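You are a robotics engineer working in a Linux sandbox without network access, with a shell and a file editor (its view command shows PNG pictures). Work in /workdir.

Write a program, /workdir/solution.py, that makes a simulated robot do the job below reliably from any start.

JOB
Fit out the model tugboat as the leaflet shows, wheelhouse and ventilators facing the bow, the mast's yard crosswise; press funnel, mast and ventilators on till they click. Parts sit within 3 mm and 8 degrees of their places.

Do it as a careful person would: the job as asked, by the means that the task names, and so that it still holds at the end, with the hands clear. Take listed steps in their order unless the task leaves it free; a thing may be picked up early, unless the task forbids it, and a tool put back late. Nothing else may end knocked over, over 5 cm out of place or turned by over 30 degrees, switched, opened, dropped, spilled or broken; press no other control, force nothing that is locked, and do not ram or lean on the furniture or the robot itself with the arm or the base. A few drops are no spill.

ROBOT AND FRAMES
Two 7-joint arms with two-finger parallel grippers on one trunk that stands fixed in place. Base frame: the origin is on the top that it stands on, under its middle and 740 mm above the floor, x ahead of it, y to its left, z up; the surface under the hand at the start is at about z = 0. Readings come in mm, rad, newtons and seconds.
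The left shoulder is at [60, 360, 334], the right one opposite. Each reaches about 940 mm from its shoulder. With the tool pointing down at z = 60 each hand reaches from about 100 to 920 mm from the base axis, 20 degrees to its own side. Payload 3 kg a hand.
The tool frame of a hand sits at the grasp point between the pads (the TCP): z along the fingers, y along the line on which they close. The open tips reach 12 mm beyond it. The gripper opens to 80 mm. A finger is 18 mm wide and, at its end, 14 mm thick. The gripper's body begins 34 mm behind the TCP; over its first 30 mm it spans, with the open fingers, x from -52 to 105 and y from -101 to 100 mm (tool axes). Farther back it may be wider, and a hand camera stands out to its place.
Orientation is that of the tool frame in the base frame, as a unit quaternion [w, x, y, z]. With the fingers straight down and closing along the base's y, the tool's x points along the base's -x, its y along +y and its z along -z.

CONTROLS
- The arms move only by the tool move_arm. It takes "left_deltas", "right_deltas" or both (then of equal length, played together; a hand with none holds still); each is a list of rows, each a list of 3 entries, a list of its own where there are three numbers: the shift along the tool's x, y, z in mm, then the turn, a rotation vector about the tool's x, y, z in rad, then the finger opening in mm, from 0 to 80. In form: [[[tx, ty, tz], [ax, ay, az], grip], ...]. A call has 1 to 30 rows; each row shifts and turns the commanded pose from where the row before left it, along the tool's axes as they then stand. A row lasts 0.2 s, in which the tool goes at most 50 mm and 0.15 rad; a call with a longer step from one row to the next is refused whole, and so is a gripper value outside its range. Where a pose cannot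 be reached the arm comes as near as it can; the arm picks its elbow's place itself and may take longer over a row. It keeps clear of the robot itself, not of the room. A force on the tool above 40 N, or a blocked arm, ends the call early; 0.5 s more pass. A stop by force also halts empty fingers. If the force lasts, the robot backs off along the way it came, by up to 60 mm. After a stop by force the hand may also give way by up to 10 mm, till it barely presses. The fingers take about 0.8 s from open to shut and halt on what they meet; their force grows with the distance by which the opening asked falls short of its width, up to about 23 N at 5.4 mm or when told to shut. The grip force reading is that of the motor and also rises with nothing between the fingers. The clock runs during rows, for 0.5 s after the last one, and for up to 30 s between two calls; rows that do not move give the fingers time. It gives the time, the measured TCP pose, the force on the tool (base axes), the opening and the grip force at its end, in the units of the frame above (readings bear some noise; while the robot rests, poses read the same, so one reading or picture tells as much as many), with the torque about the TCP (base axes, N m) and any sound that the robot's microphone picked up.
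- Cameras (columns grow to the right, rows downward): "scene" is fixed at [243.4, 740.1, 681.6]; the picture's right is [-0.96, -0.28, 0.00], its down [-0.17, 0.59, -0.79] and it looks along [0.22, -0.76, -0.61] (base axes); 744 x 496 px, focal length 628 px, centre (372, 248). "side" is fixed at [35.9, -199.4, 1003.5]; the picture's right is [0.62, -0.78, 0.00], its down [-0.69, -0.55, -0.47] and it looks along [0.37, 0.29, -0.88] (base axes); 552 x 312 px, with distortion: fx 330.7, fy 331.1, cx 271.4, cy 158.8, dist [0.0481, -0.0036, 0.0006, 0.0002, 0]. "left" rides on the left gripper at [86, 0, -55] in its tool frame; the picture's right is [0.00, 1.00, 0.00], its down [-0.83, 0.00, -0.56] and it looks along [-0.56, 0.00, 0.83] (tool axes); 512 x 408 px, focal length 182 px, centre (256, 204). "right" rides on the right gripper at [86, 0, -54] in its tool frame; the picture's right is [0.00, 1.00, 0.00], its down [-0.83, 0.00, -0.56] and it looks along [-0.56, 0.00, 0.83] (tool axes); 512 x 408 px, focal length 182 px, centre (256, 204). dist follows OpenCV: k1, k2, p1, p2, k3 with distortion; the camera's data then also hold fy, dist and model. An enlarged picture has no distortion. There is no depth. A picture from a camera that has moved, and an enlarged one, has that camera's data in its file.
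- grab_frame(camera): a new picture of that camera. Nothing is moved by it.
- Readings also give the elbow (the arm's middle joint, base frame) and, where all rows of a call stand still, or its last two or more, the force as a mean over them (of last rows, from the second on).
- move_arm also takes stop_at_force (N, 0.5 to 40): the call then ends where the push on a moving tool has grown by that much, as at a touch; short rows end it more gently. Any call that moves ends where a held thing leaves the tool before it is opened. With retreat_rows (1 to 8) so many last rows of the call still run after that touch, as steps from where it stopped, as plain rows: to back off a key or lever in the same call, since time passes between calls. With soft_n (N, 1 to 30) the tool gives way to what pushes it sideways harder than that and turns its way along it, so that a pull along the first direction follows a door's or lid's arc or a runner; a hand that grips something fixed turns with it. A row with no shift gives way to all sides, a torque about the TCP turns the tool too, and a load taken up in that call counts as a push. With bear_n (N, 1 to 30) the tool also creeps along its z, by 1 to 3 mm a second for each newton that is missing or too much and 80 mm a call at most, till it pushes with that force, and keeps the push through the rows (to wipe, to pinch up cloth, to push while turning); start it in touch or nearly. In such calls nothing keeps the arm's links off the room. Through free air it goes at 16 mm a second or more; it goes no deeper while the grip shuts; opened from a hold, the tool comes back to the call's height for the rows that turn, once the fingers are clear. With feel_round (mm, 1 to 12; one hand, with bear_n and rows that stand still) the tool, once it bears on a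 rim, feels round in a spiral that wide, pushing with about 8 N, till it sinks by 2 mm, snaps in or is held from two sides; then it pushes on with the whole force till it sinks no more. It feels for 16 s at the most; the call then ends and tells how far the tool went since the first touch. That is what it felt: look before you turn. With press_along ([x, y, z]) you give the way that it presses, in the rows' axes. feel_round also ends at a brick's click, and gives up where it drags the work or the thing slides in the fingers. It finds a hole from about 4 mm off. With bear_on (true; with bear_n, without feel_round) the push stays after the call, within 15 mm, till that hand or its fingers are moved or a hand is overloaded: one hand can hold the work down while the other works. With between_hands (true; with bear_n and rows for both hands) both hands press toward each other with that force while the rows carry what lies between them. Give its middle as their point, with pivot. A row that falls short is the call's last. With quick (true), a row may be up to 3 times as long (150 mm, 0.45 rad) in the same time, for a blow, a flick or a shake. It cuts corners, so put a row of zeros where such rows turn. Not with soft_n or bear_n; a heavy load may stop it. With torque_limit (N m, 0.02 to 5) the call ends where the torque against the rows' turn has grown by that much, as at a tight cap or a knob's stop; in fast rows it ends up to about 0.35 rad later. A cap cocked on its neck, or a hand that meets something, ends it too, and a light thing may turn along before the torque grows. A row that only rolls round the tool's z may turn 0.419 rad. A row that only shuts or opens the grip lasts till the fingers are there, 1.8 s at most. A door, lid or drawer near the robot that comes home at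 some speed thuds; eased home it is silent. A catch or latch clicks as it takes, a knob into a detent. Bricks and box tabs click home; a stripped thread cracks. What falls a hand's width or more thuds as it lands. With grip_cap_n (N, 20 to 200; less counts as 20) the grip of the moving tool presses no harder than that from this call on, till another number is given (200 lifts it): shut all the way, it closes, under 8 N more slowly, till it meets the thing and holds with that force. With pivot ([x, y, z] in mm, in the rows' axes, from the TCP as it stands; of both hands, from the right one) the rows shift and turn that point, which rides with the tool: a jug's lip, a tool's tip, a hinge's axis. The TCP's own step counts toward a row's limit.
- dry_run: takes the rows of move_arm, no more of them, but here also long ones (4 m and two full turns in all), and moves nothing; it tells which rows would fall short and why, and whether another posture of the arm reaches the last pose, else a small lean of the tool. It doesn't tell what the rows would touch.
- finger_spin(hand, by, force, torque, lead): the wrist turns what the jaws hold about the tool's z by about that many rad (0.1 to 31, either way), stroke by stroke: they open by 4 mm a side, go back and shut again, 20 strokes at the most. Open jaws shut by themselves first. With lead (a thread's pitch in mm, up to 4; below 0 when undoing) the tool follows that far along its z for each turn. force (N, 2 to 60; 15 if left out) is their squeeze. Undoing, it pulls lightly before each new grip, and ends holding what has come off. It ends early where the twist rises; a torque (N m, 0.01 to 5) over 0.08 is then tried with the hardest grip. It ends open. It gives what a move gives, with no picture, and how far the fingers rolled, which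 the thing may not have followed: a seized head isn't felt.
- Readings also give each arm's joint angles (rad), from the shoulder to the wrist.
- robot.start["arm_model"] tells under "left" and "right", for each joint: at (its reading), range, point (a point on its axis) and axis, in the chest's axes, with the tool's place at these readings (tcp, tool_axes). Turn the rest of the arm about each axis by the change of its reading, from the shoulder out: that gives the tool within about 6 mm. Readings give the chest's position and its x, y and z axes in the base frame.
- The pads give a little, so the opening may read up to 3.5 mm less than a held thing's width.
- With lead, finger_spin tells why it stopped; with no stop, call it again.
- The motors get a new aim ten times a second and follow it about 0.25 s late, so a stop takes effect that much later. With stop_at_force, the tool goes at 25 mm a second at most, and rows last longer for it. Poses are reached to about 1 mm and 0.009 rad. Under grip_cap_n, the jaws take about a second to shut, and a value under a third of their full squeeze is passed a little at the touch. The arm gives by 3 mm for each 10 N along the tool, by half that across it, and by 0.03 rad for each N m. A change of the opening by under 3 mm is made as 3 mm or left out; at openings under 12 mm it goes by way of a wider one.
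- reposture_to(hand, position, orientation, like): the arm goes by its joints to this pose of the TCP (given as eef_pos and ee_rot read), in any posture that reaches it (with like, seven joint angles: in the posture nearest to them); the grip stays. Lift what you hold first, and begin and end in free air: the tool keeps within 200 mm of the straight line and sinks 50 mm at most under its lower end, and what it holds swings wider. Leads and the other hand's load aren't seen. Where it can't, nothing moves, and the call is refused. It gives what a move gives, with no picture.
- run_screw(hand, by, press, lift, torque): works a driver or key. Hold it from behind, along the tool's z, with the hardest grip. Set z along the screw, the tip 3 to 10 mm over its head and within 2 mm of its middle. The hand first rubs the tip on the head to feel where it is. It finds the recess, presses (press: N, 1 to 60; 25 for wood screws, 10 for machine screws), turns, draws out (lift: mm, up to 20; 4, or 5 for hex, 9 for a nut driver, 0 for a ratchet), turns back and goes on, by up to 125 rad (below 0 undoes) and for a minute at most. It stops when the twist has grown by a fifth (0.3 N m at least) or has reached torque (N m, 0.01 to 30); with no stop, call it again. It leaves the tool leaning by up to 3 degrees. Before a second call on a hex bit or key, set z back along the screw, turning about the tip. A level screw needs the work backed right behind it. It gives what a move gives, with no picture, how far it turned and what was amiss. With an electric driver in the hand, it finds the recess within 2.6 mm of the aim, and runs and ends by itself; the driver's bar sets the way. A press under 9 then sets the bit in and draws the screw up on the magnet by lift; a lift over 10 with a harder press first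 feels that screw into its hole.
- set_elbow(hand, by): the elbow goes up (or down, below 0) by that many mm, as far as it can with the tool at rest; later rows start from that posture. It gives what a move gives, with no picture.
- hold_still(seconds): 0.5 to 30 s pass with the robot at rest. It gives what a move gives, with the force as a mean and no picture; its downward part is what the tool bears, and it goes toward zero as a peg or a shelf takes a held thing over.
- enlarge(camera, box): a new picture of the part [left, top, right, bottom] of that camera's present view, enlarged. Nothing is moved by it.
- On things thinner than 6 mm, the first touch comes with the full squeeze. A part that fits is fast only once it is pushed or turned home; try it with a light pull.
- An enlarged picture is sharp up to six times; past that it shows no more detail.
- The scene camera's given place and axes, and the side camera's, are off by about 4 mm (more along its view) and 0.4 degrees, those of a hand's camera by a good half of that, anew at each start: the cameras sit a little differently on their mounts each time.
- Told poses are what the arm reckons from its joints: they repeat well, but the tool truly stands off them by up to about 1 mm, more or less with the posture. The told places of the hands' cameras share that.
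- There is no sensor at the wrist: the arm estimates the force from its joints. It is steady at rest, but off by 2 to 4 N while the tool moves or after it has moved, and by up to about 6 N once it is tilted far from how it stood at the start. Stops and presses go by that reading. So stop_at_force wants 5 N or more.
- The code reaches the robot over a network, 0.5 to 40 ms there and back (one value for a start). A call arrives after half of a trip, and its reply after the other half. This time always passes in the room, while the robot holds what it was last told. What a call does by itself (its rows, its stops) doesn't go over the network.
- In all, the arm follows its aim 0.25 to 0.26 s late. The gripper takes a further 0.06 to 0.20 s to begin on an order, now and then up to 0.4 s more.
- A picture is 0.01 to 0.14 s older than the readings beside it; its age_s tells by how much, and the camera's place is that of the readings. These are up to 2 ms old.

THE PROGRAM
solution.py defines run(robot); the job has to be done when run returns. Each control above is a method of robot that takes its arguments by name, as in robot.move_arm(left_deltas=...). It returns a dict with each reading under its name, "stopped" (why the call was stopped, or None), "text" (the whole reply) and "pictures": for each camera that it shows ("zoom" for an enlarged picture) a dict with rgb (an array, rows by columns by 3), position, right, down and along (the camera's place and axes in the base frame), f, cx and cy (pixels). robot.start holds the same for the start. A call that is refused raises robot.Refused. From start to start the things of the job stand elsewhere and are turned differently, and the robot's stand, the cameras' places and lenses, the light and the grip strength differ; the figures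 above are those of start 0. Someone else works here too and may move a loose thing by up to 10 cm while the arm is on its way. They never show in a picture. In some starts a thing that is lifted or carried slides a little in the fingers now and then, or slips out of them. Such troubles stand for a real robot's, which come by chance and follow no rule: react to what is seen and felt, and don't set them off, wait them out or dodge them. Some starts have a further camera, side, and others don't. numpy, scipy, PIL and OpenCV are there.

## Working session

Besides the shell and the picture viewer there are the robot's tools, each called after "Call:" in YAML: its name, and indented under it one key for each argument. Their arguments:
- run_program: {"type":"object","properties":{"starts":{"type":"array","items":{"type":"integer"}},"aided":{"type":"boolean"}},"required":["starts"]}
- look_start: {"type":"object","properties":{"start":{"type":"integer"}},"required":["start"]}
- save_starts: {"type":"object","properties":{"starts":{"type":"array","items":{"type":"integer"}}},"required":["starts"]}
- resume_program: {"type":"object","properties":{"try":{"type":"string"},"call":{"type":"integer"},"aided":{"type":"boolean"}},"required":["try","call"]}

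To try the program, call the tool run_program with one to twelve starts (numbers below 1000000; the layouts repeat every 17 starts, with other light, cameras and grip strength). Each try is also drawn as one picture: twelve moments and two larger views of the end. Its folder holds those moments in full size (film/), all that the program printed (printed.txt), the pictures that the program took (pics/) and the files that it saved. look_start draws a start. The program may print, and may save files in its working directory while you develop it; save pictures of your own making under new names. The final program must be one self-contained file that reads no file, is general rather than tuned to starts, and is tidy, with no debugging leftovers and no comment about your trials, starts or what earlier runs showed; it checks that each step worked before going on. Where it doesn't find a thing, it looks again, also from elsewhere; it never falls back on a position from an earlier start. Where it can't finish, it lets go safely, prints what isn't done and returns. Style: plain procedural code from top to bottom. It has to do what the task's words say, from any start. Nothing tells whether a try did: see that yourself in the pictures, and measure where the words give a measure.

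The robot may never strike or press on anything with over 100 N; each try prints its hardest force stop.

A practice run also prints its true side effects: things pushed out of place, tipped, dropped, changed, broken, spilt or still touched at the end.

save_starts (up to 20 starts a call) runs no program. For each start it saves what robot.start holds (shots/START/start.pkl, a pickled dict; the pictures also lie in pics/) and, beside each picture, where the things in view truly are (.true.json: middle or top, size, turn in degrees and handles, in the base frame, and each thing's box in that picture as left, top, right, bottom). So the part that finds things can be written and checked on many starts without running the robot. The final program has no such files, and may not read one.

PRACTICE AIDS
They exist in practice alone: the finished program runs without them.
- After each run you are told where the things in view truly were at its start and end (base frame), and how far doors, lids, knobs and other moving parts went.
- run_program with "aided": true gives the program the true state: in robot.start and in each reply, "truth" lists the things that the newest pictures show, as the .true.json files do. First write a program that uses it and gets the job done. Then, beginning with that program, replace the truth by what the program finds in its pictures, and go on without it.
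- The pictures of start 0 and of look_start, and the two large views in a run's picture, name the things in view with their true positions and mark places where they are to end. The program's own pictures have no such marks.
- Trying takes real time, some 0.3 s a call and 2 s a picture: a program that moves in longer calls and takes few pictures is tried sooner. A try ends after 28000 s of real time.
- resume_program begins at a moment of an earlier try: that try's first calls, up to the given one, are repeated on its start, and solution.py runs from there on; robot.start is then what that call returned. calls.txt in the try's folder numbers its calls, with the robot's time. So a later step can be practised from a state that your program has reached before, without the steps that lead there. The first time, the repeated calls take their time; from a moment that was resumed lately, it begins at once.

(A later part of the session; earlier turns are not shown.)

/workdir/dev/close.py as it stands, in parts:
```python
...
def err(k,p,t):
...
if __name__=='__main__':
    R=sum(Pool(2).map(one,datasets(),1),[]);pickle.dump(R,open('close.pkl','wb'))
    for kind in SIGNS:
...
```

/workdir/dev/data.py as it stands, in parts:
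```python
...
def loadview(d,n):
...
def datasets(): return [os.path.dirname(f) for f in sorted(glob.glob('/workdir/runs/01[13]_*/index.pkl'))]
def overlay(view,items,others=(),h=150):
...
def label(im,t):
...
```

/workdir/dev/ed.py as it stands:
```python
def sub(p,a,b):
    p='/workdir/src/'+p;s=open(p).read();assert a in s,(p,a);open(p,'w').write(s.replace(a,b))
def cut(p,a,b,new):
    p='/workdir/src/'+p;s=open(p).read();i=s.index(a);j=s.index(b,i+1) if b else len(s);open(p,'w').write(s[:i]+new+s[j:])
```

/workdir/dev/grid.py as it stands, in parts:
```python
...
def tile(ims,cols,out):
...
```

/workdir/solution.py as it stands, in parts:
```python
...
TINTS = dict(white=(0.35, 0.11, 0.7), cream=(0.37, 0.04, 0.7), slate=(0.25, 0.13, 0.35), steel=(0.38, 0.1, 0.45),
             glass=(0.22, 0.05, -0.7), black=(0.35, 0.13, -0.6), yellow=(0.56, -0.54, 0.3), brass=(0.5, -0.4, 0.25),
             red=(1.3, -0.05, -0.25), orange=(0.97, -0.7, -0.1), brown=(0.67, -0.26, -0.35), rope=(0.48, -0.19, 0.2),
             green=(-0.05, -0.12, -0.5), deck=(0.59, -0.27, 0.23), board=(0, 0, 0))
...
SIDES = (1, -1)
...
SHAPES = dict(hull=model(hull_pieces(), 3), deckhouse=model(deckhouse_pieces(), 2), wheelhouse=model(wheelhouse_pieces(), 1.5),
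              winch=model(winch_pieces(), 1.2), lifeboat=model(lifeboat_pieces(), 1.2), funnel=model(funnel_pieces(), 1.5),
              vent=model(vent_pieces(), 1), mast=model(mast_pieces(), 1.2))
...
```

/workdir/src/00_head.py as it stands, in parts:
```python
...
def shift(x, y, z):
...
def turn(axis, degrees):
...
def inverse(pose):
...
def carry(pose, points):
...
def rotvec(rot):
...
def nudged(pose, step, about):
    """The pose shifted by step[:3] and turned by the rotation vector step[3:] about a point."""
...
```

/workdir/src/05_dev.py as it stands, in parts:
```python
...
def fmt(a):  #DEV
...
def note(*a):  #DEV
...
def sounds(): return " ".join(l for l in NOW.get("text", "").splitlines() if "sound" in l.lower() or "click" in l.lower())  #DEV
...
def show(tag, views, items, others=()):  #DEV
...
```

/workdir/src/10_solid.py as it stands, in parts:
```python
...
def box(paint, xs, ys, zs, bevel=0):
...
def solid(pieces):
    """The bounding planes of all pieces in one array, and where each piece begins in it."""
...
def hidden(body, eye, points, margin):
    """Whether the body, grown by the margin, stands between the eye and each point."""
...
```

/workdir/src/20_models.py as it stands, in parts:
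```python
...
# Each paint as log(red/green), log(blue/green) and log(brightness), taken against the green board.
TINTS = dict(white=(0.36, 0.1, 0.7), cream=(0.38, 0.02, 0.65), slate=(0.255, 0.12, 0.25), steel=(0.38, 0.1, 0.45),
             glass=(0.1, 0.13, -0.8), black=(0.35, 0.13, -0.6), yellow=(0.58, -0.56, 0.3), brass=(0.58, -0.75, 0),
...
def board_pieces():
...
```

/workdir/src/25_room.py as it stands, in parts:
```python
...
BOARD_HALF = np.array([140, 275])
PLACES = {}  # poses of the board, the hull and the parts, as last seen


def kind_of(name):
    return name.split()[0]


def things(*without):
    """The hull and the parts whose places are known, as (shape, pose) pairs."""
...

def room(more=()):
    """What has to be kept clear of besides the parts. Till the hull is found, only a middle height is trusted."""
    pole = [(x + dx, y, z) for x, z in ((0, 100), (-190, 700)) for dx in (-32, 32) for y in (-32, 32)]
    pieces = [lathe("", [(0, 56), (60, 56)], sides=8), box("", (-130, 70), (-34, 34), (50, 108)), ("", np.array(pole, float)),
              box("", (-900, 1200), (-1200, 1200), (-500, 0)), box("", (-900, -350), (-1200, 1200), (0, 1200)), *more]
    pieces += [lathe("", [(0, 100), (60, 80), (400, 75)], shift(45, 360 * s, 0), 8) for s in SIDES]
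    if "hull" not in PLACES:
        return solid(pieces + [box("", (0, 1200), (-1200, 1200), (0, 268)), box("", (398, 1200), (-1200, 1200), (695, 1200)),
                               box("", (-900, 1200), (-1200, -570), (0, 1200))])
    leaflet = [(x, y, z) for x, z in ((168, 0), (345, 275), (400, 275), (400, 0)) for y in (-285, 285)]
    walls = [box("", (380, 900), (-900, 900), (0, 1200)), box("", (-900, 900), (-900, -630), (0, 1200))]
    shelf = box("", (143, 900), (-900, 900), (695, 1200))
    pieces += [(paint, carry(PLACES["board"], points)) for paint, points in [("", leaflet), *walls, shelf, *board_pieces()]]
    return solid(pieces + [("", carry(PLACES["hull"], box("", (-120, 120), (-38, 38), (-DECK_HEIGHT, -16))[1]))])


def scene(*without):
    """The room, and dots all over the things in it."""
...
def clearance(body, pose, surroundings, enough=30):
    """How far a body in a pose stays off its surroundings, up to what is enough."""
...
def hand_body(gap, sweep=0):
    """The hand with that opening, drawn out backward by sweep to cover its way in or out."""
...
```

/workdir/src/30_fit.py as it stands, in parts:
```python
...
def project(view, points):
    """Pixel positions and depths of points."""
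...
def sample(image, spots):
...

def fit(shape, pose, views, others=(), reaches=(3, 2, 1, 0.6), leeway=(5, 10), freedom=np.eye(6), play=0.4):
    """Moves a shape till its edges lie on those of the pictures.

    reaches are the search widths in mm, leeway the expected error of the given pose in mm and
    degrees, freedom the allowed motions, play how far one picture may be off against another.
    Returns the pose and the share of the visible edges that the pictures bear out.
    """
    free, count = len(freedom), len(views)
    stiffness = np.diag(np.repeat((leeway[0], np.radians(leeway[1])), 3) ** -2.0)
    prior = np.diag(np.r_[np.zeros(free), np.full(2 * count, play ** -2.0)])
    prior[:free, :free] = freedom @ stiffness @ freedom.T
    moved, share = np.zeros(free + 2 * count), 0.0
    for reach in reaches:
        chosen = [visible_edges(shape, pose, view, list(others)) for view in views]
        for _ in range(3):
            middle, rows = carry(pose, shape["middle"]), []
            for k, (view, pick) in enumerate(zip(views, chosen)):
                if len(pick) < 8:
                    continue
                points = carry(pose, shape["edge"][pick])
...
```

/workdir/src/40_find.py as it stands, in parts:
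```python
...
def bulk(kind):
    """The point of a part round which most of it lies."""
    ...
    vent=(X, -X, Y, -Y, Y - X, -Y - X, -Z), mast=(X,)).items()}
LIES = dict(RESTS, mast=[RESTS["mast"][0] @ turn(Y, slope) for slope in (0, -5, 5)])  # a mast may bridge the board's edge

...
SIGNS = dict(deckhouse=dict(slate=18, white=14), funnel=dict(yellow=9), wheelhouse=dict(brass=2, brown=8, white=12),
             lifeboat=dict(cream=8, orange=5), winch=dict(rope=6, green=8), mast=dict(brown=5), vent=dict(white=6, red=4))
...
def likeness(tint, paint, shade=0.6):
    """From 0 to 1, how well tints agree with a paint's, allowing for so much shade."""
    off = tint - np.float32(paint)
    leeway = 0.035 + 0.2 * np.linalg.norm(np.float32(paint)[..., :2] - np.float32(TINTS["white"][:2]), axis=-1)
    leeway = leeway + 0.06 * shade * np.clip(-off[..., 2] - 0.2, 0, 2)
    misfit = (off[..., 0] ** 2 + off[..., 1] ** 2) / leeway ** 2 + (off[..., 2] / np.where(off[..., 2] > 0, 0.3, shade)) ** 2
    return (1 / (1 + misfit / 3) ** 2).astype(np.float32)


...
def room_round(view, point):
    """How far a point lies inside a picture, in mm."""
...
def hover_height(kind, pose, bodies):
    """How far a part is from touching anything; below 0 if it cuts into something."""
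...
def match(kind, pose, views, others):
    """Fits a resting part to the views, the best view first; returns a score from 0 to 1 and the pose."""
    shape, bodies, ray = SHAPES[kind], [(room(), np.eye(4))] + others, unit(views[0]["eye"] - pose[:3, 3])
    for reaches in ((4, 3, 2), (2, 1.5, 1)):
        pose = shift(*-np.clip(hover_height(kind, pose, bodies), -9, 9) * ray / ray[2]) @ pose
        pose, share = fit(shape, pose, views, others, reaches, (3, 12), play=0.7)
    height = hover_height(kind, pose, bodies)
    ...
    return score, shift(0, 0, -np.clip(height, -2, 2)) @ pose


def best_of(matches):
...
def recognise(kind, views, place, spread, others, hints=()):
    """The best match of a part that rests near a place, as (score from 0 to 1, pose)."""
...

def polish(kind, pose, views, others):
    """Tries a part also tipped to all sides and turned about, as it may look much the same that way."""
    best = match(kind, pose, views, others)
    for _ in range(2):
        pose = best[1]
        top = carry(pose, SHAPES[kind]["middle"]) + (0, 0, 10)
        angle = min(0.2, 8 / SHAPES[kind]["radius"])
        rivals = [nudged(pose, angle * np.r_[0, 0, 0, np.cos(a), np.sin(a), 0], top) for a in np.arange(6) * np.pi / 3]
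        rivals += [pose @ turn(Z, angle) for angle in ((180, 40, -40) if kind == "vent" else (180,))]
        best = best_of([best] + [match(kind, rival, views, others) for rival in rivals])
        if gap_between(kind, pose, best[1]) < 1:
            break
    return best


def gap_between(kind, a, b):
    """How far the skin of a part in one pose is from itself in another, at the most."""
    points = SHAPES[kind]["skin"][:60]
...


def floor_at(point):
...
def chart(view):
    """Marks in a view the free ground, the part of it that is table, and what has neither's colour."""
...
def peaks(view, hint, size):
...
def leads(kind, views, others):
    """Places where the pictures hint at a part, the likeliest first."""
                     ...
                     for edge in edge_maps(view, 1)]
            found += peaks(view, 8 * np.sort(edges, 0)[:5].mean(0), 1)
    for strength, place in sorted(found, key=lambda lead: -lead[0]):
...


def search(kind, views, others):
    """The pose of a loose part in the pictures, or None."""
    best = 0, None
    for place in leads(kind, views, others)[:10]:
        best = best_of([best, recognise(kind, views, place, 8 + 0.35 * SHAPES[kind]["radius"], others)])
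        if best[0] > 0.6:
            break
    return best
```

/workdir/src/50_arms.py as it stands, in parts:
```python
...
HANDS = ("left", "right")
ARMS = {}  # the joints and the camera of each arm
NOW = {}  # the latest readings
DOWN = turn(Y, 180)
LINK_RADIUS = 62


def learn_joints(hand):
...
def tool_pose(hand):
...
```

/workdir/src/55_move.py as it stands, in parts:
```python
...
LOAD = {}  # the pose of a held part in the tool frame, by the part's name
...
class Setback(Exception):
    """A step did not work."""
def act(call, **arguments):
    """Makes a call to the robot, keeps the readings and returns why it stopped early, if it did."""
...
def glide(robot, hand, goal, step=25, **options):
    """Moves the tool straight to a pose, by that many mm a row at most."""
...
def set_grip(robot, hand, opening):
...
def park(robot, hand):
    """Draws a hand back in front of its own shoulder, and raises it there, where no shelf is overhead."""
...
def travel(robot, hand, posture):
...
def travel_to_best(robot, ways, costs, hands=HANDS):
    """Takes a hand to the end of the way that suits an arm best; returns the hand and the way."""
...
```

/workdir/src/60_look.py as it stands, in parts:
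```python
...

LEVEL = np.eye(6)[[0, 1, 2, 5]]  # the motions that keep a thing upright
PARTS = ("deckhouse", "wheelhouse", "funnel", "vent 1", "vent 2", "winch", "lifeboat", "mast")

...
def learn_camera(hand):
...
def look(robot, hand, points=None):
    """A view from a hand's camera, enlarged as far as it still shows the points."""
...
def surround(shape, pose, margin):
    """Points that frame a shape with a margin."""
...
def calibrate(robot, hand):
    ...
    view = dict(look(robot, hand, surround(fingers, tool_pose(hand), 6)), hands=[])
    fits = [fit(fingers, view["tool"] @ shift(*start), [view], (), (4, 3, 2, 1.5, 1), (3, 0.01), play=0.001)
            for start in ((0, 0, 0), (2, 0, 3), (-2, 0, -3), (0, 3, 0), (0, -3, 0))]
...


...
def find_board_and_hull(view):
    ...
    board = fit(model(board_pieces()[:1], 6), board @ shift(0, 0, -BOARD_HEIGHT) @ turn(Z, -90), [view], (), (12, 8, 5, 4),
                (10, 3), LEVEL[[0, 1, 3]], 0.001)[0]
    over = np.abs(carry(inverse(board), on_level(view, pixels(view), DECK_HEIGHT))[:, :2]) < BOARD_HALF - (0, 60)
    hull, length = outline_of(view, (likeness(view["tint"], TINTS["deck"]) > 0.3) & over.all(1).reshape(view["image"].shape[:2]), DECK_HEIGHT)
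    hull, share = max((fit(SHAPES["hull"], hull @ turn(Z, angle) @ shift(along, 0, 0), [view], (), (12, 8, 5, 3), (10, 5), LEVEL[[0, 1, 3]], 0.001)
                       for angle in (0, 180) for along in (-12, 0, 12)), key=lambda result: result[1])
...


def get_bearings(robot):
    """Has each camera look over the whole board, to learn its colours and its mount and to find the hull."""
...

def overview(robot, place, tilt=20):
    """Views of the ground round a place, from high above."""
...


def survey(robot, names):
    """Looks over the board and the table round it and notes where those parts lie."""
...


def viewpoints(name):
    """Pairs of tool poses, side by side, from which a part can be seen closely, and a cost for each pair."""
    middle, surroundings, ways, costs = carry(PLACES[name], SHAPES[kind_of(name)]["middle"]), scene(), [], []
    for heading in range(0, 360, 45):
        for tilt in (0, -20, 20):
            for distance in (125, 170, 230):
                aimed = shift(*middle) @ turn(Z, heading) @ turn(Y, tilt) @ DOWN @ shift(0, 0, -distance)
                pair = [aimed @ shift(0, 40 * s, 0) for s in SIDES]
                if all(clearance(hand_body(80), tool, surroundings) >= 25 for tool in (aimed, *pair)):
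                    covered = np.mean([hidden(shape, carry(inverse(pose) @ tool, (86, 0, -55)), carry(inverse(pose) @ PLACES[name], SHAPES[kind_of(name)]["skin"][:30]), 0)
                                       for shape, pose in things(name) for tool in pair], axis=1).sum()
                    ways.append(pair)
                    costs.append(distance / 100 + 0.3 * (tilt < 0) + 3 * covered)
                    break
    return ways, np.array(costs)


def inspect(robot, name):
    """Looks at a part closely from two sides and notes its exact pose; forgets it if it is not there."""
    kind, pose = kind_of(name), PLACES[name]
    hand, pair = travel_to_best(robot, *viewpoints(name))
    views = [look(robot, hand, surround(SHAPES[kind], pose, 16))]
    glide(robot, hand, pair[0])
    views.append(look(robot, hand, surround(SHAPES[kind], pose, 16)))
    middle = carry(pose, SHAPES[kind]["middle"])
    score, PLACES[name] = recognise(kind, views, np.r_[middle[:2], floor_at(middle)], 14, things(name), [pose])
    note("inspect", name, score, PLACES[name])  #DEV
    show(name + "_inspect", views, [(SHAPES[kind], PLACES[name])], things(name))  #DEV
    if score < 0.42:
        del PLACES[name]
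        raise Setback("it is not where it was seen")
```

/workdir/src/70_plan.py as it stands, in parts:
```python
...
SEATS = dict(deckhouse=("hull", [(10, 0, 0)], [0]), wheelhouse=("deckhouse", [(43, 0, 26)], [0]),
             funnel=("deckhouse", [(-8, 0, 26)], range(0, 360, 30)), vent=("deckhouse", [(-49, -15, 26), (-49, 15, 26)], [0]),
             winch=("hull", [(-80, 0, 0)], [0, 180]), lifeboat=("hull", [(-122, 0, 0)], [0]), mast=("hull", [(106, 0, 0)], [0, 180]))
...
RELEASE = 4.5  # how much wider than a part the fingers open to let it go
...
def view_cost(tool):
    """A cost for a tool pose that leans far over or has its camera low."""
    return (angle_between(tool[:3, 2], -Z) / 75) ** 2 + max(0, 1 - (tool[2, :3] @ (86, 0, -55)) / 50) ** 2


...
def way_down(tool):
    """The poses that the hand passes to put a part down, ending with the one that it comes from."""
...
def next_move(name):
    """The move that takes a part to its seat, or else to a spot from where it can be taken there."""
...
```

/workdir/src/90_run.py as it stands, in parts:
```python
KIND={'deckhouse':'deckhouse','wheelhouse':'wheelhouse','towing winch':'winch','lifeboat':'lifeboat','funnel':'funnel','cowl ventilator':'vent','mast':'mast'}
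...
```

```bash
cd /workdir/dev; export OMP_NUM_THREADS=1 OPENBLAS_NUM_THREADS=1
python3 - <<'E'
from ed import *
sub('40_find.py','''    shape, bodies, ray = SHAPES[kind], [(room(), np.eye(4))] + others, unit''','''    shape, bodies, ray = SHAPES[kind], [(GROUND, PLACES["board"])] + others, unit''')
sub('25_room.py','''PLACES = {}''','''GROUND = solid([box("", (-900, 900), (-900, 900), (-100, 0))] + board_pieces())
PLACES = {}''')
E
cat > t1.py <<'E'
from close import *
ims=[]
for d in datasets():
  if d[-2:] in('27','29'):
    I=pickle.load(open(d+'/index.pkl','rb'));PLACES.clear();PLACES.update(I['places'])
    for k,c,a,b in I['close']:
      if (k,d[-2:]) in (('winch','27'),('mast','29')):
        V=[loadview(d,a),loadview(d,b)];p=np.r_[c[:2],floor_at(c)];t=[t for t in I['truth'] if np.allclose(t['centre'],c)][0]
        s,P=recognise(k,V,p,14 if k!='mast' else 36,things());print(s,err(k,P,t));s,P=polish(k,P,V,things());print(s,err(k,P,t),t)
        ims+=[overlay(v,[(SHAPES[k],P)],h=300) for v in V]
tile(ims,4,'/tmp/m.png')
E
python3 t1.py
```

```text
0.7570329694033577 (array([ 0.22, -0.01, -0.52]), np.float64(-0.21596861112730892), np.float64(2.3804495329751774))
0.7570520668425101 (array([ 0.22, -0.01, -0.52]), np.float64(-0.21595022058301083), np.float64(2.3903067084420684)) {'name': 'towing winch', 'centre': [534.0, -255.0, 11.0], 'size': [22.0, 34.0, 30.0], 'yaw': 23.0, 'tilt': 96, 'foot_top_z': [-2.0, 23.0]}
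0.25215120195186963 (array([7.12, 5.26, 0.31]), np.float64(4.997502202684785), 0)
0.3734604239647828 (array([6.29, 4.86, 0.84]), np.float64(0.7600745181180599), 0) {'name': 'mast', 'centre': [117.0, -172.0, 12.0], 'size': [15.0, 48.0, 120.0], 'yaw': -116.0, 'tilt': 85, 'foot_top_z': [-5.0, 30.0]}
```

View /tmp/m.png

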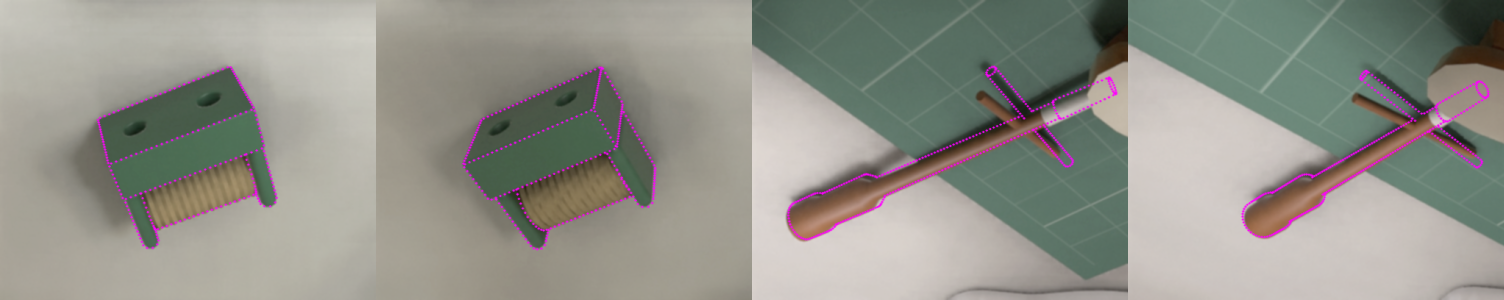

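```bash
cd /workdir/dev; export OMP_NUM_THREADS=1 OPENBLAS_NUM_THREADS=1
python3 - <<'E'
from ed import *
sub('40_find.py','for slope in (0, -5, 5)]','for slope in (0, -4.5, -9, 4.5)]')
E
python3 t1.py | tail -2; cat det.py
```

```text
0.28401450821658014 (array([5.56, 5.21, 0.72]), np.float64(1.4688980669711356), 0)
0.37470313203885375 (array([6.28, 4.84, 0.84]), np.float64(0.7559679547354392), 0) {'name': 'mast', 'centre': [117.0, -172.0, 12.0], 'size': [15.0, 48.0, 120.0], 'yaw': -116.0, 'tilt': 85, 'foot_top_z': [-5.0, 30.0]}
import sys,time
from lib import *
from multiprocessing import Pool
cv2.setNumThreads(1)
def one(s):
    bx,by,V=survey_views(s);add_tints(V);out=[];T=truth(s);t0=time.time()
    PLACES['board']=shift(bx,by,0);others=[(SHAPES['hull'],shift(bx+55,by,76)@turn(Z,90))]
    for k in ('deckhouse','funnel','wheelhouse','lifeboat','winch','mast','vent','vent'):
        M=SHAPES[k];sc,P=search(k,V,others)
        if P is None: print(s,k,'none');continue
        others.append((M,P));c=carry(P,M['middle'])
        e=min((c-t['centre'] for t in T if t['kind']==k),key=np.linalg.norm)
        v=max(V,key=lambda v:v['f']/project(v,c)[1]*min(1,room_round(v,c)/M['radius']))
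        out.append((s,k,P,sc,e,crop(v,[(M,P)],c,M['radius']+8,110),time.time()-t0))
    return out
if __name__=='__main__':
    R=sum(Pool(2).map(one,range(17),1),[]);print('time',max(r[6] for r in R),np.mean([r[6] for r in R[7::8]]))
    pickle.dump([r[:5] for r in R],open('/workdir/dev/poses.pkl','wb'))
    R.sort(key=lambda r:(r[1],r[0]))
    for r in R:
        if r[3]<.42 or np.linalg.norm(r[4][:2])>4: print(r[0],r[1],round(r[3],2),r[4].round(1))
    tile([r[5] for r in R],17,'/tmp/m.png')
```

```bash
cd /workdir/dev; export OMP_NUM_THREADS=1 OPENBLAS_NUM_THREADS=1
cat > t2.py <<'E'
from close import *
d=[d for d in datasets() if d[-2:]=='29'][0]
I=pickle.load(open(d+'/index.pkl','rb'));PLACES.clear();PLACES.update(I['places'])
k,c,a,b=[x for x in I['close'] if x[0]=='mast'][0]
V=[loadview(d,a),loadview(d,b)];print([v['eye'] for v in V],V[0]['tool'].round(2))
s,P=recognise(k,V,np.r_[c[:2],0],36,things());s,P=polish(k,P,V,things());print(P.round(2))
ims=[]
best=[]
for dh in (-12,-8,-4,0,4,8,12):
  for roll in (-15,0,15):
    Q=nudged(P,np.r_[0,0,0,0,0,np.radians(dh)],P[:3,3])@turn(Z,roll);Q=shift(*c-carry(Q,SHAPES[k]['middle']))@Q
    Q,s=fit(SHAPES[k],Q,V,(),(4,3,2,1.5,1),(3,12),play=.7);best.append((s,Q))
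s,Q=best_of(best);print(s,Q.round(2),carry(Q,SHAPES[k]['middle']),hover_height(k,Q,[(GROUND,PLACES['board'])]),PLACES['board'][:3,3])
ims=[overlay(v,[(SHAPES[k],Q)],h=408) for v in V];tile(ims,2,'/tmp/m.png')
E
python3 t2.py
```

```text
[array([220.83, -37.93, 149.76]), array([278.22, -94.72, 150.46])] [[   0.66    0.71   -0.24  147.59]
 [   0.66   -0.71   -0.24 -108.87]
 [  -0.34    0.     -0.94  130.87]
 [   0.      0.      0.      1.  ]]
[[  -0.07   -0.09    0.99   63.75]
 [   0.03   -1.     -0.09 -161.64]
 [   1.      0.03    0.07    8.49]
 [   0.      0.      0.      1.  ]]
0.7346243431366135 [[  -0.1    -0.06    0.99   59.33]
 [  -0.2    -0.98   -0.08 -163.89]
 [   0.98   -0.2     0.09    6.12]
 [   0.      0.      0.      1.  ]] [ 118.87 -168.63   11.37] -1.1567084538070591 [254.31  -8.9    0.  ]
```

View /tmp/m.png

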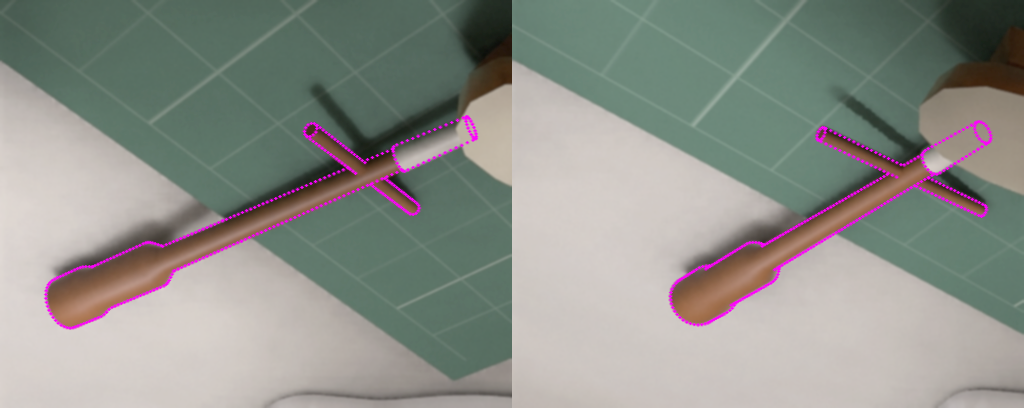

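```bash
cd /workdir/dev; export OMP_NUM_THREADS=1 OPENBLAS_NUM_THREADS=1
python3 - <<'E'
from ed import *
cut('40_find.py','def polish','def gap_between','''def polish(kind, pose, views, others):
    """Tries a part also tipped to all sides and turned about, as it may look much the same that way."""
    best, radius = match(kind, pose, views, others), SHAPES[kind]["radius"]
    for attempt in range(4):
        pose = best[1]
        top = carry(pose, SHAPES[kind]["middle"]) + (0, 0, 10)
        rivals = [nudged(pose, min(0.2, 8 / radius) * np.r_[0, 0, 0, np.cos(a), np.sin(a), 0], top) for a in np.arange(6) * np.pi / 3]
        rivals += [pose @ turn(Z, angle) for angle in (180, 15, -15, 45, -45)]
        if attempt:
            rivals = [shift(*np.random.normal(size=2) * 3, 0) @ rival @ turn(Z, np.random.normal() * 10) for rival in rivals]
        best = best_of([best] + [match(kind, rival, views, others) for rival in rivals])
        if best[0] > 0.5 and gap_between(kind, pose, best[1]) < 1:
            break
    return best


''')
cut('40_find.py','def search',None,'''def search(kind, views, others):
    """Yields poses in which the pictures may show a loose part: clear ones at once, then the rest, best first."""
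    doubtful = []
    for place in leads(kind, views, others)[:12]:
        score, pose = recognise(kind, views, place, 8 + 0.35 * SHAPES[kind]["radius"], others)
        if score > 0.25 and all(gap_between(kind, pose, other) > 10 for _, other in doubtful):
            if score > 0.62:
                yield pose
            else:
                doubtful.append((score, pose))
    yield from (pose for _, pose in sorted(doubtful, key=lambda scored: -scored[0]))


''')
E
cat > det.py <<'E'
from close import *
CL=pickle.load(open('close.pkl','rb'))
def one(d):
    I=pickle.load(open(d+'/index.pkl','rb'));PLACES.clear();PLACES.update(I['places']);V=[loadview(d,n) for n in I['survey']];out=[];t0=time.time();T=list(I['truth']);ims=[]
    for name in sorted(PARTS,key=lambda n:list(SIGNS).index(kind_of(n))):
        k=kind_of(name);M=SHAPES[k];r='X'
        for i,P in enumerate(islice(search(k,V,things()),4)):
            c=carry(P,M['middle']);hit=[t for t in T if KIND[t['name']]==k and np.linalg.norm((c-t['centre'])[:2])<14]
            if hit:
                T.remove(hit[0]);cl=[x for x in CL if x[0]==d and x[3]==k and np.linalg.norm(carry(x[5],M['middle'])-hit[0]['centre'])<9]
                PLACES[name]=cl[0][5] if cl else P;r=str(i);break
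            v=max(V,key=lambda v:v['f']/project(v,c)[1]*min(1,room_round(v,c)/M['radius']));ims.append(label(cut_out(v,M,P,c),d[-2:]+k))
        if r=='X' and not any(KIND[t['name']]==k for t in T): r='-'
        out.append(r)
    for t in T:
        c=np.array(t['centre']);v=max(V,key=lambda v:v['f']/project(v,c)[1]*min(1,room_round(v,c)/30));ims.append(label(cut_out(v,SHAPES['vent'],None,c),d[-2:]+'MISS'))
    return '%s:%s %.0fs'%(d[-2:],''.join(out),time.time()-t0),ims
def cut_out(v,M,P,c):
    im=overlay(v,[(M,P)],h=408);s,dp=project(v,c);h=int((M['radius']+20)*v['f']/dp);im=np.pad(im,((300,300),(300,300),(0,0)));x,y=np.clip(s.astype(int),0,(511,407))+300
    return cv2.resize(im[y-h:y+h,x-h:x+h],(140,140))
if __name__=='__main__':
    R=Pool(2).map(one,datasets(),1);print('  '.join(r[0] for r in R));tile(sum((r[1] for r in R),[])[:50],10,'/tmp/m.png')
E
time python3 det.py
```

```text
17:00000000 79s  18:00000000 79s  22:00000000 81s  23:00000000 82s  24:00000000 72s  25:00000000 76s  27:00000000 71s  19:00000000 94s  20:00000000 68s  21:00000000 74s  29:X0000000 76s  30:00000000 79s  33:00000000 38s
real	8m6.208s
user	15m51.631s
sys	0m9.009s
```

```bash
cd /workdir/dev; export OMP_NUM_THREADS=1 OPENBLAS_NUM_THREADS=1
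cat > t1.py <<'E'
from close import *
import cProfile,pstats
d=[d for d in datasets() if d[-2:]=='29'][0]
I=pickle.load(open(d+'/index.pkl','rb'));PLACES.clear();PLACES.update(I['places']);V=[loadview(d,n) for n in I['survey']]
print([t for t in I['truth'] if t['name']=='deckhouse'])
L=leads('deckhouse',V,things());print(np.array(L[:8]).round())
pr=cProfile.Profile();pr.enable();ims=[]
for p in L[:3]:
    s,P=recognise('deckhouse',V,p,8+.35*SHAPES['deckhouse']['radius'],things());print(s,carry(P,SHAPES['deckhouse']['middle']).round(),P[2,:3].round(1))
    W=sorted(V,key=lambda view:-view["f"] / project(view, p)[1] * min(1, room_round(view, p) / 70))
    ims.append(overlay(W[0],[(SHAPES['deckhouse'],P)],h=340))
for k in ('vent','mast'): next(search(k,V,things()))
pr.disable();pstats.Stats(pr).sort_stats('cumtime').print_stats(14)
tile(ims,3,'/tmp/m.png')
E
python3 t1.py | cut -c1-150 | grep -v '^$'
```

```text
[{'name': 'deckhouse', 'centre': [130.0, 84.0, 27.0], 'size': [130.0, 52.0, 35.0], 'yaw': -129.0, 'tilt': 0, 'foot_top_z': [9.0, 44.0]}]
[[ 279.  283.    0.]
 [  90.  -53.    0.]
 [ 101.   19.    0.]
 [ 414.  208.    0.]
 [  76.   51.    0.]
 [  87.    6.    0.]
 [ 249.  275.    0.]
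 [ 232. -294.    0.]]
0.3155622503494544 [300. 292.  17.] [-0. -0. -1.]
0.2891997494789655 [ 95. -26.  32.] [-0.  -0.3 -1. ]
0.23403071595656189 [90. -2. 69.] [ 1.  -0.  -0.1]
         5723891 function calls (5717327 primitive calls) in 29.272 seconds
   Ordered by: cumulative time
   List reduced from 246 to 14 due to restriction <14>
   ncalls  tottime  percall  cumtime  percall filename:lineno(function)
       27    0.007    0.000   28.089    1.040 /workdir/src/40_find.py:150(recognise)
        2    0.000    0.000   24.681   12.340 {built-in method builtins.next}
        4    0.000    0.000   24.681    6.170 /workdir/src/40_find.py:231(search)
       27    0.465    0.017   18.969    0.703 /workdir/src/40_find.py:81(guesses)
       27    0.000    0.000    9.094    0.337 /workdir/src/40_find.py:146(best_of)
  6618/72    0.003    0.000    9.094    0.126 {built-in method builtins.max}
      162    0.000    0.000    9.094    0.056 /workdir/src/40_find.py:158(<genexpr>)
      135    0.011    0.000    9.093    0.067 /workdir/src/40_find.py:134(match)
    16598    5.790    0.000    8.329    0.001 /workdir/src/40_find.py:67(look_up)
    19886    0.498    0.000    8.118    0.000 /workdir/src/30_fit.py:17(in_sight)
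      270    0.754    0.003    7.998    0.030 /workdir/src/30_fit.py:63(fit)
    42528    3.583    0.000    6.529    0.000 /workdir/src/10_solid.py:33(hidden)
     2384    0.031    0.000    3.586    0.002 /workdir/src/30_fit.py:36(visible_edges)
   243988    2.990    0.000    2.990    0.000 {method 'reduce' of 'numpy.ufunc' objects}
```

View /tmp/m.png

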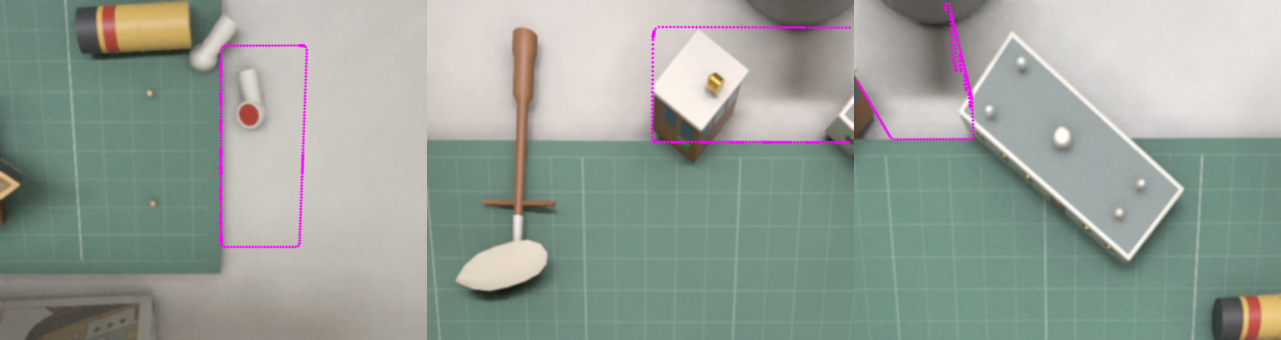

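```bash
cd /workdir/dev; export OMP_NUM_THREADS=1 OPENBLAS_NUM_THREADS=1
cat > t1.py <<'E'
from close import *
for d in datasets():
    I=pickle.load(open(d+'/index.pkl','rb'));PLACES.clear();PLACES.update(I['places']);V=[loadview(d,n) for n in I['survey']]
    t=[t for t in I['truth'] if t['name']=='deckhouse'][0];c=np.array(t['centre']);c[2]=35
    v=max(V,key=lambda v:room_round(v,c));P=shift(*c)@turn(Z,t['yaw']);pts=carry(P,[(x,y,0) for x in(-30,-20,25,35) for y in(-12,0,12)])
    s=np.median(sample(v['tint'],project(v,pts)[0]),0);chart(v)
    tb=np.median(v['tint'][v['table']&v['free']],0);b=np.median(v['tint'][~v['table']&v['free']],0)
    print(d[-2:],s.round(2),'table',tb.round(2),'board',b.round(2),'lik %.2f odd %.2f'%(likeness(s,TINTS['slate']),sample(v['odd'],project(v,pts)[0]).mean()))
E
python3 t1.py
```

```text
17 [0.24 0.13 0.47] table [0.34 0.13 0.8 ] board [0.   0.01 0.12] lik 0.69 odd 0.96
18 [0.25 0.13 0.44] table [0.35 0.1  0.51] board [0.01 0.   0.07] lik 0.76 odd 1.00
22 [0.25 0.13 0.28] table [0.34 0.12 0.68] board [-0.01  0.    0.03] lik 0.97 odd 0.85
23 [0.24 0.13 0.45] table [0.33 0.12 0.79] board [0.   0.01 0.12] lik 0.73 odd 0.97
24 [0.24 0.12 0.26] table [0.34 0.12 0.62] board [-0.01  0.   -0.08] lik 0.97 odd 0.92
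25 [0.25 0.13 0.41] table [0.34 0.13 0.78] board [0.   0.01 0.08] lik 0.82 odd 0.94
27 [0.25 0.12 0.46] table [0.34 0.12 0.77] board [0.   0.   0.11] lik 0.72 odd 1.00
19 [0.24 0.13 0.38] table [0.33 0.12 0.77] board [0.   0.01 0.07] lik 0.83 odd 1.00
20 [0.25 0.13 0.46] table [0.35 0.11 0.82] board [ 0.01 -0.    0.18] lik 0.73 odd 0.82
21 [0.26 0.12 0.33] table [0.35 0.11 0.66] board [0.  0.  0.2] lik 0.95 odd 0.88
29 [0.25 0.14 0.52] table [0.34 0.13 0.84] board [0.   0.01 0.21] lik 0.59 odd 0.95
30 [0.25 0.11 0.31] table [0.35 0.09 0.62] board [ 0.01 -0.01  0.07] lik 0.93 odd 0.95
33 [0.25 0.13 0.49] table [0.34 0.13 0.71] board [-0.    0.    0.16] lik 0.67 odd 0.89
```

```bash
cd /workdir/dev; export OMP_NUM_THREADS=1 OPENBLAS_NUM_THREADS=1
python3 - <<'E'
from ed import *
sub('20_models.py','slate=(0.255, 0.12, 0.25)','slate=(0.25, 0.125, 0.4)')
sub('20_models.py','white=(0.36, 0.1, 0.7)','white=(0.355, 0.11, 0.72)')
sub('40_find.py','''found += peaks(view, 8 * np.sort(edges, 0)[:5].mean(0), 1)''','''found += peaks(view, 0.35 * np.tanh(23 * np.sort(edges, 0)[:5].mean(0)), 1)''')
sub('40_find.py','if score > 0.62:','if score > 0.5:')
E
time python3 det.py
```

```text
17:00000000 32s  18:00000000 30s  22:00000000 61s  23:00000002 39s  24:00000000 36s  25:00000000 52s  27:00000000 21s  19:00000000 40s  20:00000000 38s  21:00000000 33s  29:00000000 28s  30:00000000 35s  33:00000000 19s
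real	3m59.209s
user	7m33.194s
sys	0m9.024s
```

```bash
cd /workdir/dev; export OMP_NUM_THREADS=1 OPENBLAS_NUM_THREADS=1
python3 - <<'E'
from ed import *
cut('30_fit.py','def fit(','    for reach in reaches','''def leeway(mm, degrees, axes=np.eye(4)):
    """How far a pose may be off along and about three axes, as six motions."""
    return np.r_[np.ones(3) * mm, np.ones(3) * np.radians(degrees)][:, None] * np.kron(np.eye(2), axes[:3, :3].T)


def fit(shape, pose, views, others, reaches, freedom, play):
    """Moves a shape till its edges lie on those of the pictures.

    reaches are the search widths in mm, freedom is the leeway of the given pose, and play is how
    far one picture may be off against another. Returns the pose and the share of the visible
    edges that the pictures bear out.
    """
    free, count = len(freedom), len(views)
    prior = np.diag(np.r_[np.ones(free), np.full(2 * count, play ** -2.0)])
    moved, share = np.zeros(free + 2 * count), 0.0
''')
sub('40_find.py','reaches, (3, 12), play=0.7)','reaches, leeway(3, 12), 0.7)')
sub('40_find.py','''    leeway = 0.035 + 0.2 * np.linalg.norm(np.float32(paint)[..., :2] - np.float32(TINTS["white"][:2]), axis=-1)
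    leeway = leeway + 0.06 * shade * np.clip(-off[..., 2] - 0.2, 0, 2)
    misfit = (off[..., 0] ** 2 + off[..., 1] ** 2) / leeway ** 2''','''    spread = 0.035 + 0.2 * np.linalg.norm(np.float32(paint)[..., :2] - np.float32(TINTS["white"][:2]), axis=-1)
    spread = spread + 0.06 * shade * np.clip(-off[..., 2] - 0.2, 0, 2)
    misfit = (off[..., 0] ** 2 + off[..., 1] ** 2) / spread ** 2''')
sub('60_look.py','''LEVEL = np.eye(6)[[0, 1, 2, 5]]  # the motions that keep a thing upright
''','')
sub('60_look.py','(3, 0.01), play=0.001)','leeway(3, 0), 0.001)')
sub('60_look.py','(10, 3), LEVEL[[0, 1, 3]], 0.001)','leeway((10, 10, 0), (0, 0, 3)), 0.001)')
sub('60_look.py','(10, 5), LEVEL[[0, 1, 3]], 0.001)','leeway((10, 10, 0), (0, 0, 5)), 0.001)')
cut('60_look.py','def survey','def viewpoints','''def survey(robot, attempt):
    """Views of the board and the table round it, from other places at each attempt."""
    offset, tilt = ((0, 20), (-60, 5), (70, 25))[attempt % 3]
    views = [view for y in (-270, -90, 270, 90) for view in overview(robot, carry(PLACES["board"], (offset / 2, y + offset, 0)), tilt)]
    move_boat("hull", fit(SHAPES["hull"], PLACES["hull"], views, things("hull"), (4, 3, 2, 1.5), leeway(3, (0, 0, 1)), 1)[0])
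    return views


''')
sub('60_look.py','def overview(robot, place, tilt=20):','def overview(robot, place, tilt):')
cut('60_look.py','def viewpoints',None,'''def viewpoints(name):
    """Pairs of tool poses, side by side, from which a part can be seen closely, and a cost for each pair."""
    shape, surroundings, ways, costs = SHAPES[kind_of(name)], scene(), [], []
    middle, skin = carry(PLACES[name], shape["middle"]), carry(PLACES[name], shape["skin"][:30])
    for heading in range(0, 360, 45):
        for tilt in (0, -20, 20, 40):
            for distance in (125, 170, 230):
                aimed = shift(*middle) @ turn(Z, heading) @ turn(Y, tilt) @ DOWN @ shift(0, 0, -distance)
                pair = [aimed @ shift(0, 40 * s, 0) for s in SIDES]
                if all(clearance(hand_body(80), tool, surroundings) >= 25 for tool in (aimed, *pair)):
                    covered = sum(hidden(body, carry(inverse(pose) @ tool, CAMERA), carry(inverse(pose), skin), 0).mean()
                                  for body, pose in things(name) for tool in pair)
                    ways.append(pair)
                    costs.append(distance / 100 + 0.3 * (tilt < 0) + 0.8 * (tilt > 30) + 3 * covered)
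                    break
    return ways, np.array(costs)


def inspect(robot, name):
    """Looks at a loose part closely from two sides and notes its exact pose; forgets it if it is not there."""
    kind, pose = kind_of(name), PLACES[name]
    hand, pair = travel_to_best(robot, *viewpoints(name))
    views = [look(robot, hand, surround(SHAPES[kind], pose, 16))]
    glide(robot, hand, pair[0])
    views.append(look(robot, hand, surround(SHAPES[kind], pose, 16)))
    del PLACES[name]
    place = carry(pose, bulk(kind))
    score, pose = recognise(kind, views, np.r_[place[:2], floor_at(place)], 16, things(), [pose])
    if score > 0.2:
        score, pose = polish(kind, pose, views, things())
    note("inspect", name, score, pose)  #DEV
    show(name + "_inspect", views, [(SHAPES[kind], pose)], things())  #DEV
    if score > 0.45:
        PLACES[name] = pose
    return name in PLACES


def find_parts(robot, names):
    """Looks for those of the parts whose places are not known, again from elsewhere if need be."""
    for attempt in range(3):
        missing = sorted((name for name in names if name not in PLACES), key=lambda name: list(SIGNS).index(kind_of(name)))
        views = survey(robot, attempt) if missing else []
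        for name in missing:
            for pose in islice(search(kind_of(name), views, things()), 4):
                PLACES[name] = pose
                if inspect(robot, name):
                    break


''')
sub('25_room.py','''

def kind_of''','''FITTED = []  # the parts that sit on the boat


def kind_of''')
sub('25_room.py','''def room(''','''def move_boat(name, pose):
    """Notes a new pose of one piece of the boat, and with it of all the others."""
    change = pose @ inverse(PLACES[name])
    PLACES.update({piece: change @ PLACES[piece] for piece in ["hull"] + FITTED})


def room(''')
sub('50_arms.py','LINK_RADIUS = 62','LINK_RADIUS = 62\nCAMERA = np.array([86, 0, -55])  # about where a camera sits in the tool frame')
sub('70_plan.py','tool[2, :3] @ (86, 0, -55)','tool[2, :3] @ CAMERA')
E
cat > ../src/80_handle.py <<'E'
# ---------------------------------------------------------------- taking a part and putting it on

CLICKING = ("funnel", "vent", "mast")
TOUCH = 8  # the force in N that counts as meeting something


def home_in(robot, hand, goal):
    """Moves the tool to a pose near by, and again by what it fell short."""
    for _ in range(3):
        glide(robot, hand, goal, 5)
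        if np.linalg.norm((tool_pose(hand) - goal)[:3, 3]) < 0.35:
            break
    note("home_in", inverse(goal) @ tool_pose(hand))  #DEV


def check_hold(hand, width):
    if not width - 5 < NOW[hand + "_finger_gap"] < width + 4:
        LOAD.clear()
        raise Setback("it is not between the fingers")


def look_in_hand(robot, hand, name, width):
    """Notes how a part sits between the fingers now."""
    check_hold(hand, width)
    shape = SHAPES[kind_of(name)]
    view = look(robot, hand, surround(shape, tool_pose(hand) @ LOAD[name], 8))
    tool = view["tool"]
    pose, share = fit(shape, tool @ LOAD[name], [view], (), (2, 1.5, 1, 0.6), leeway((0.6, 0.4, 0.6), (2, 3, 2), tool), 0.001)
    slid, better = fit(shape, tool @ LOAD[name], [view], (), (7, 5, 3, 2, 1, 0.6), leeway((4, 0.4, 4), (5, 12, 5), tool), 0.001)
    note("in hand", name, share, LOAD[name] @ inverse(inverse(tool) @ pose), better, inverse(tool) @ slid, inverse(tool) @ pose)  #DEV
    LOAD[name] = inverse(tool) @ (slid if better > share + 0.08 else pose)
    show(name + "_hand", [view], [(shape, tool @ LOAD[name])])  #DEV


def take(robot, name, move):
    """Picks a part up, looking at it again on the way."""
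    hand, grasp, shape = move["hand"], move["grasp"], SHAPES[kind_of(name)]
    set_grip(robot, hand, move["opening"])
    travel(robot, hand, move["posture"])
    views, planned = [], PLACES[name]
    for back in (28, 0):
        views.append(look(robot, hand, surround(shape, planned, 12)))
        PLACES[name], share = fit(shape, planned, views, things(name), (4, 3, 2, 1, 0.6), leeway((2, 2, 0.8), 2), 0.2)
        note("before taking", name, share, inverse(planned) @ PLACES[name])  #DEV
        show(name + "_take", views[-1:], [(shape, PLACES[name])], things(name))  #DEV
        if share < 0.4:
            raise Setback("it is no longer there")
        if glide(robot, hand, PLACES[name] @ grasp @ shift(0, 0, -back), 4, stop_at_force=TOUCH):
            glide(robot, hand, tool_pose(hand) @ shift(0, 0, -1))
            if (inverse(tool_pose(hand)) @ PLACES[name] @ grasp)[2, 3] > 4:
                raise Setback("the fingers met something")
    off = inverse(PLACES[name] @ grasp) @ tool_pose(hand)
    note("grasp off", off)  #DEV
    set_grip(robot, hand, 0)
    LOAD[name] = inverse(grasp @ shift(off[0, 3], 0, off[2, 3]) @ turn(Y, np.degrees(rotvec(off[:3, :3])[1])))
    check_hold(hand, move["width"])
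    glide(robot, hand, shift(0, 0, 60) @ tool_pose(hand), 8)
    look_in_hand(robot, hand, name, move["width"])


def push_down(robot, hand, force, **options):
    """Presses straight down with a force; True if something clicked."""
    rows = [[[0, 0, 0], [0, 0, 0], ARMS[hand]["grip"]]] * 12
    act(robot.move_arm, **{hand + "_deltas": rows}, bear_n=force, press_along=(-tool_pose(hand)[2, :3]).tolist(), **options)
    note(NOW["text"])  #DEV


def put(robot, name, move):
    """Sets the held part on its seat, or down on a free spot, lets go and draws back."""
    hand, kind = move["hand"], kind_of(name)
    carrier = SEATS[kind][0] if move["final"] else "board"
    seat = inverse(PLACES[carrier]) @ move["goal"]
    travel_to_best(robot, [way_down(move["goal"] @ inverse(LOAD[name]))], 0, [hand])
    views = []
    for rise in (16, 12):
        look_in_hand(robot, hand, name, move["width"])
        if move["final"]:
            views.append(look(robot, hand, surround(dict(corners=np.zeros((1, 3))), PLACES[carrier] @ seat, 75)))
            views[-1]["hands"].append((SHAPES[kind], views[-1]["tool"] @ LOAD[name]))
            pose, share = fit(SHAPES[carrier], PLACES[carrier], views, things(name, carrier), (4, 3, 2, 1, 0.6), leeway((2, 2, 1), (0.2, 0.2, 1)), 0.2)
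            note("carrier", carrier, share, inverse(PLACES[carrier]) @ pose)  #DEV
            show(name + "_carrier", views[-1:], [(SHAPES[carrier], pose)], things(name, carrier))  #DEV
            move_boat(carrier, pose)
        goal = PLACES[carrier] @ seat @ inverse(LOAD[name])
        home_in(robot, hand, shift(0, 0, rise) @ goal)
    glide(robot, hand, shift(0, 0, -2) @ goal, 1.5, stop_at_force=TOUCH)
    note("down", (tool_pose(hand) - goal)[:3, 3])  #DEV
    if move["final"] and (tool_pose(hand) - goal)[2, 3] > 4.5:
        push_down(robot, hand, 10, feel_round=4)
        note("felt", (tool_pose(hand) - goal)[:3, 3])  #DEV
    if move["final"] and kind in CLICKING:
        for force in (12, 20, 28):
            push_down(robot, hand, force)
            note("pressed", force, (tool_pose(hand) - goal)[:3, 3])  #DEV
            if "click" in sounds(): break  #DEV
    show(name + "_down", [look(robot, hand, surround(SHAPES[kind], PLACES[carrier] @ seat, 20))], [])  #DEV
    set_grip(robot, hand, move["width"] + RELEASE)
    LOAD.clear()
    PLACES[name] = PLACES[carrier] @ seat
    glide(robot, hand, tool_pose(hand) @ shift(0, 0, -50), 8)
    show(name + "_left", [look(robot, hand, surround(SHAPES[kind], PLACES[name], 20))], [(SHAPES[kind], PLACES[name])], things(name))  #DEV


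E
cat > ../src/90_run.py <<'E'
def run(robot):
    try: main(robot)
    except Exception as e:
        import traceback; note(traceback.format_exc()); print("CRASH", repr(e))
def main(robot):
    NOW.update(robot.start)
    for hand in HANDS:
        ARMS[hand] = dict(learn_joints(hand), **learn_camera(hand), grip=80)
    get_bearings(robot)
    find_parts(robot, PARTS)
    for name in PARTS:
        for attempt in range(3):
            move = next_move(name)
            note("move", name, {k: fmt(v) for k, v in move.items()})
            take(robot, name, move)
            put(robot, name, move)
            if move["final"]:
                FITTED.append(name)
                break
            inspect(robot, name)
    for hand in HANDS:
        park(robot, hand)
E
cd ..; ./build.sh
```

```text
1364 solution.py
```

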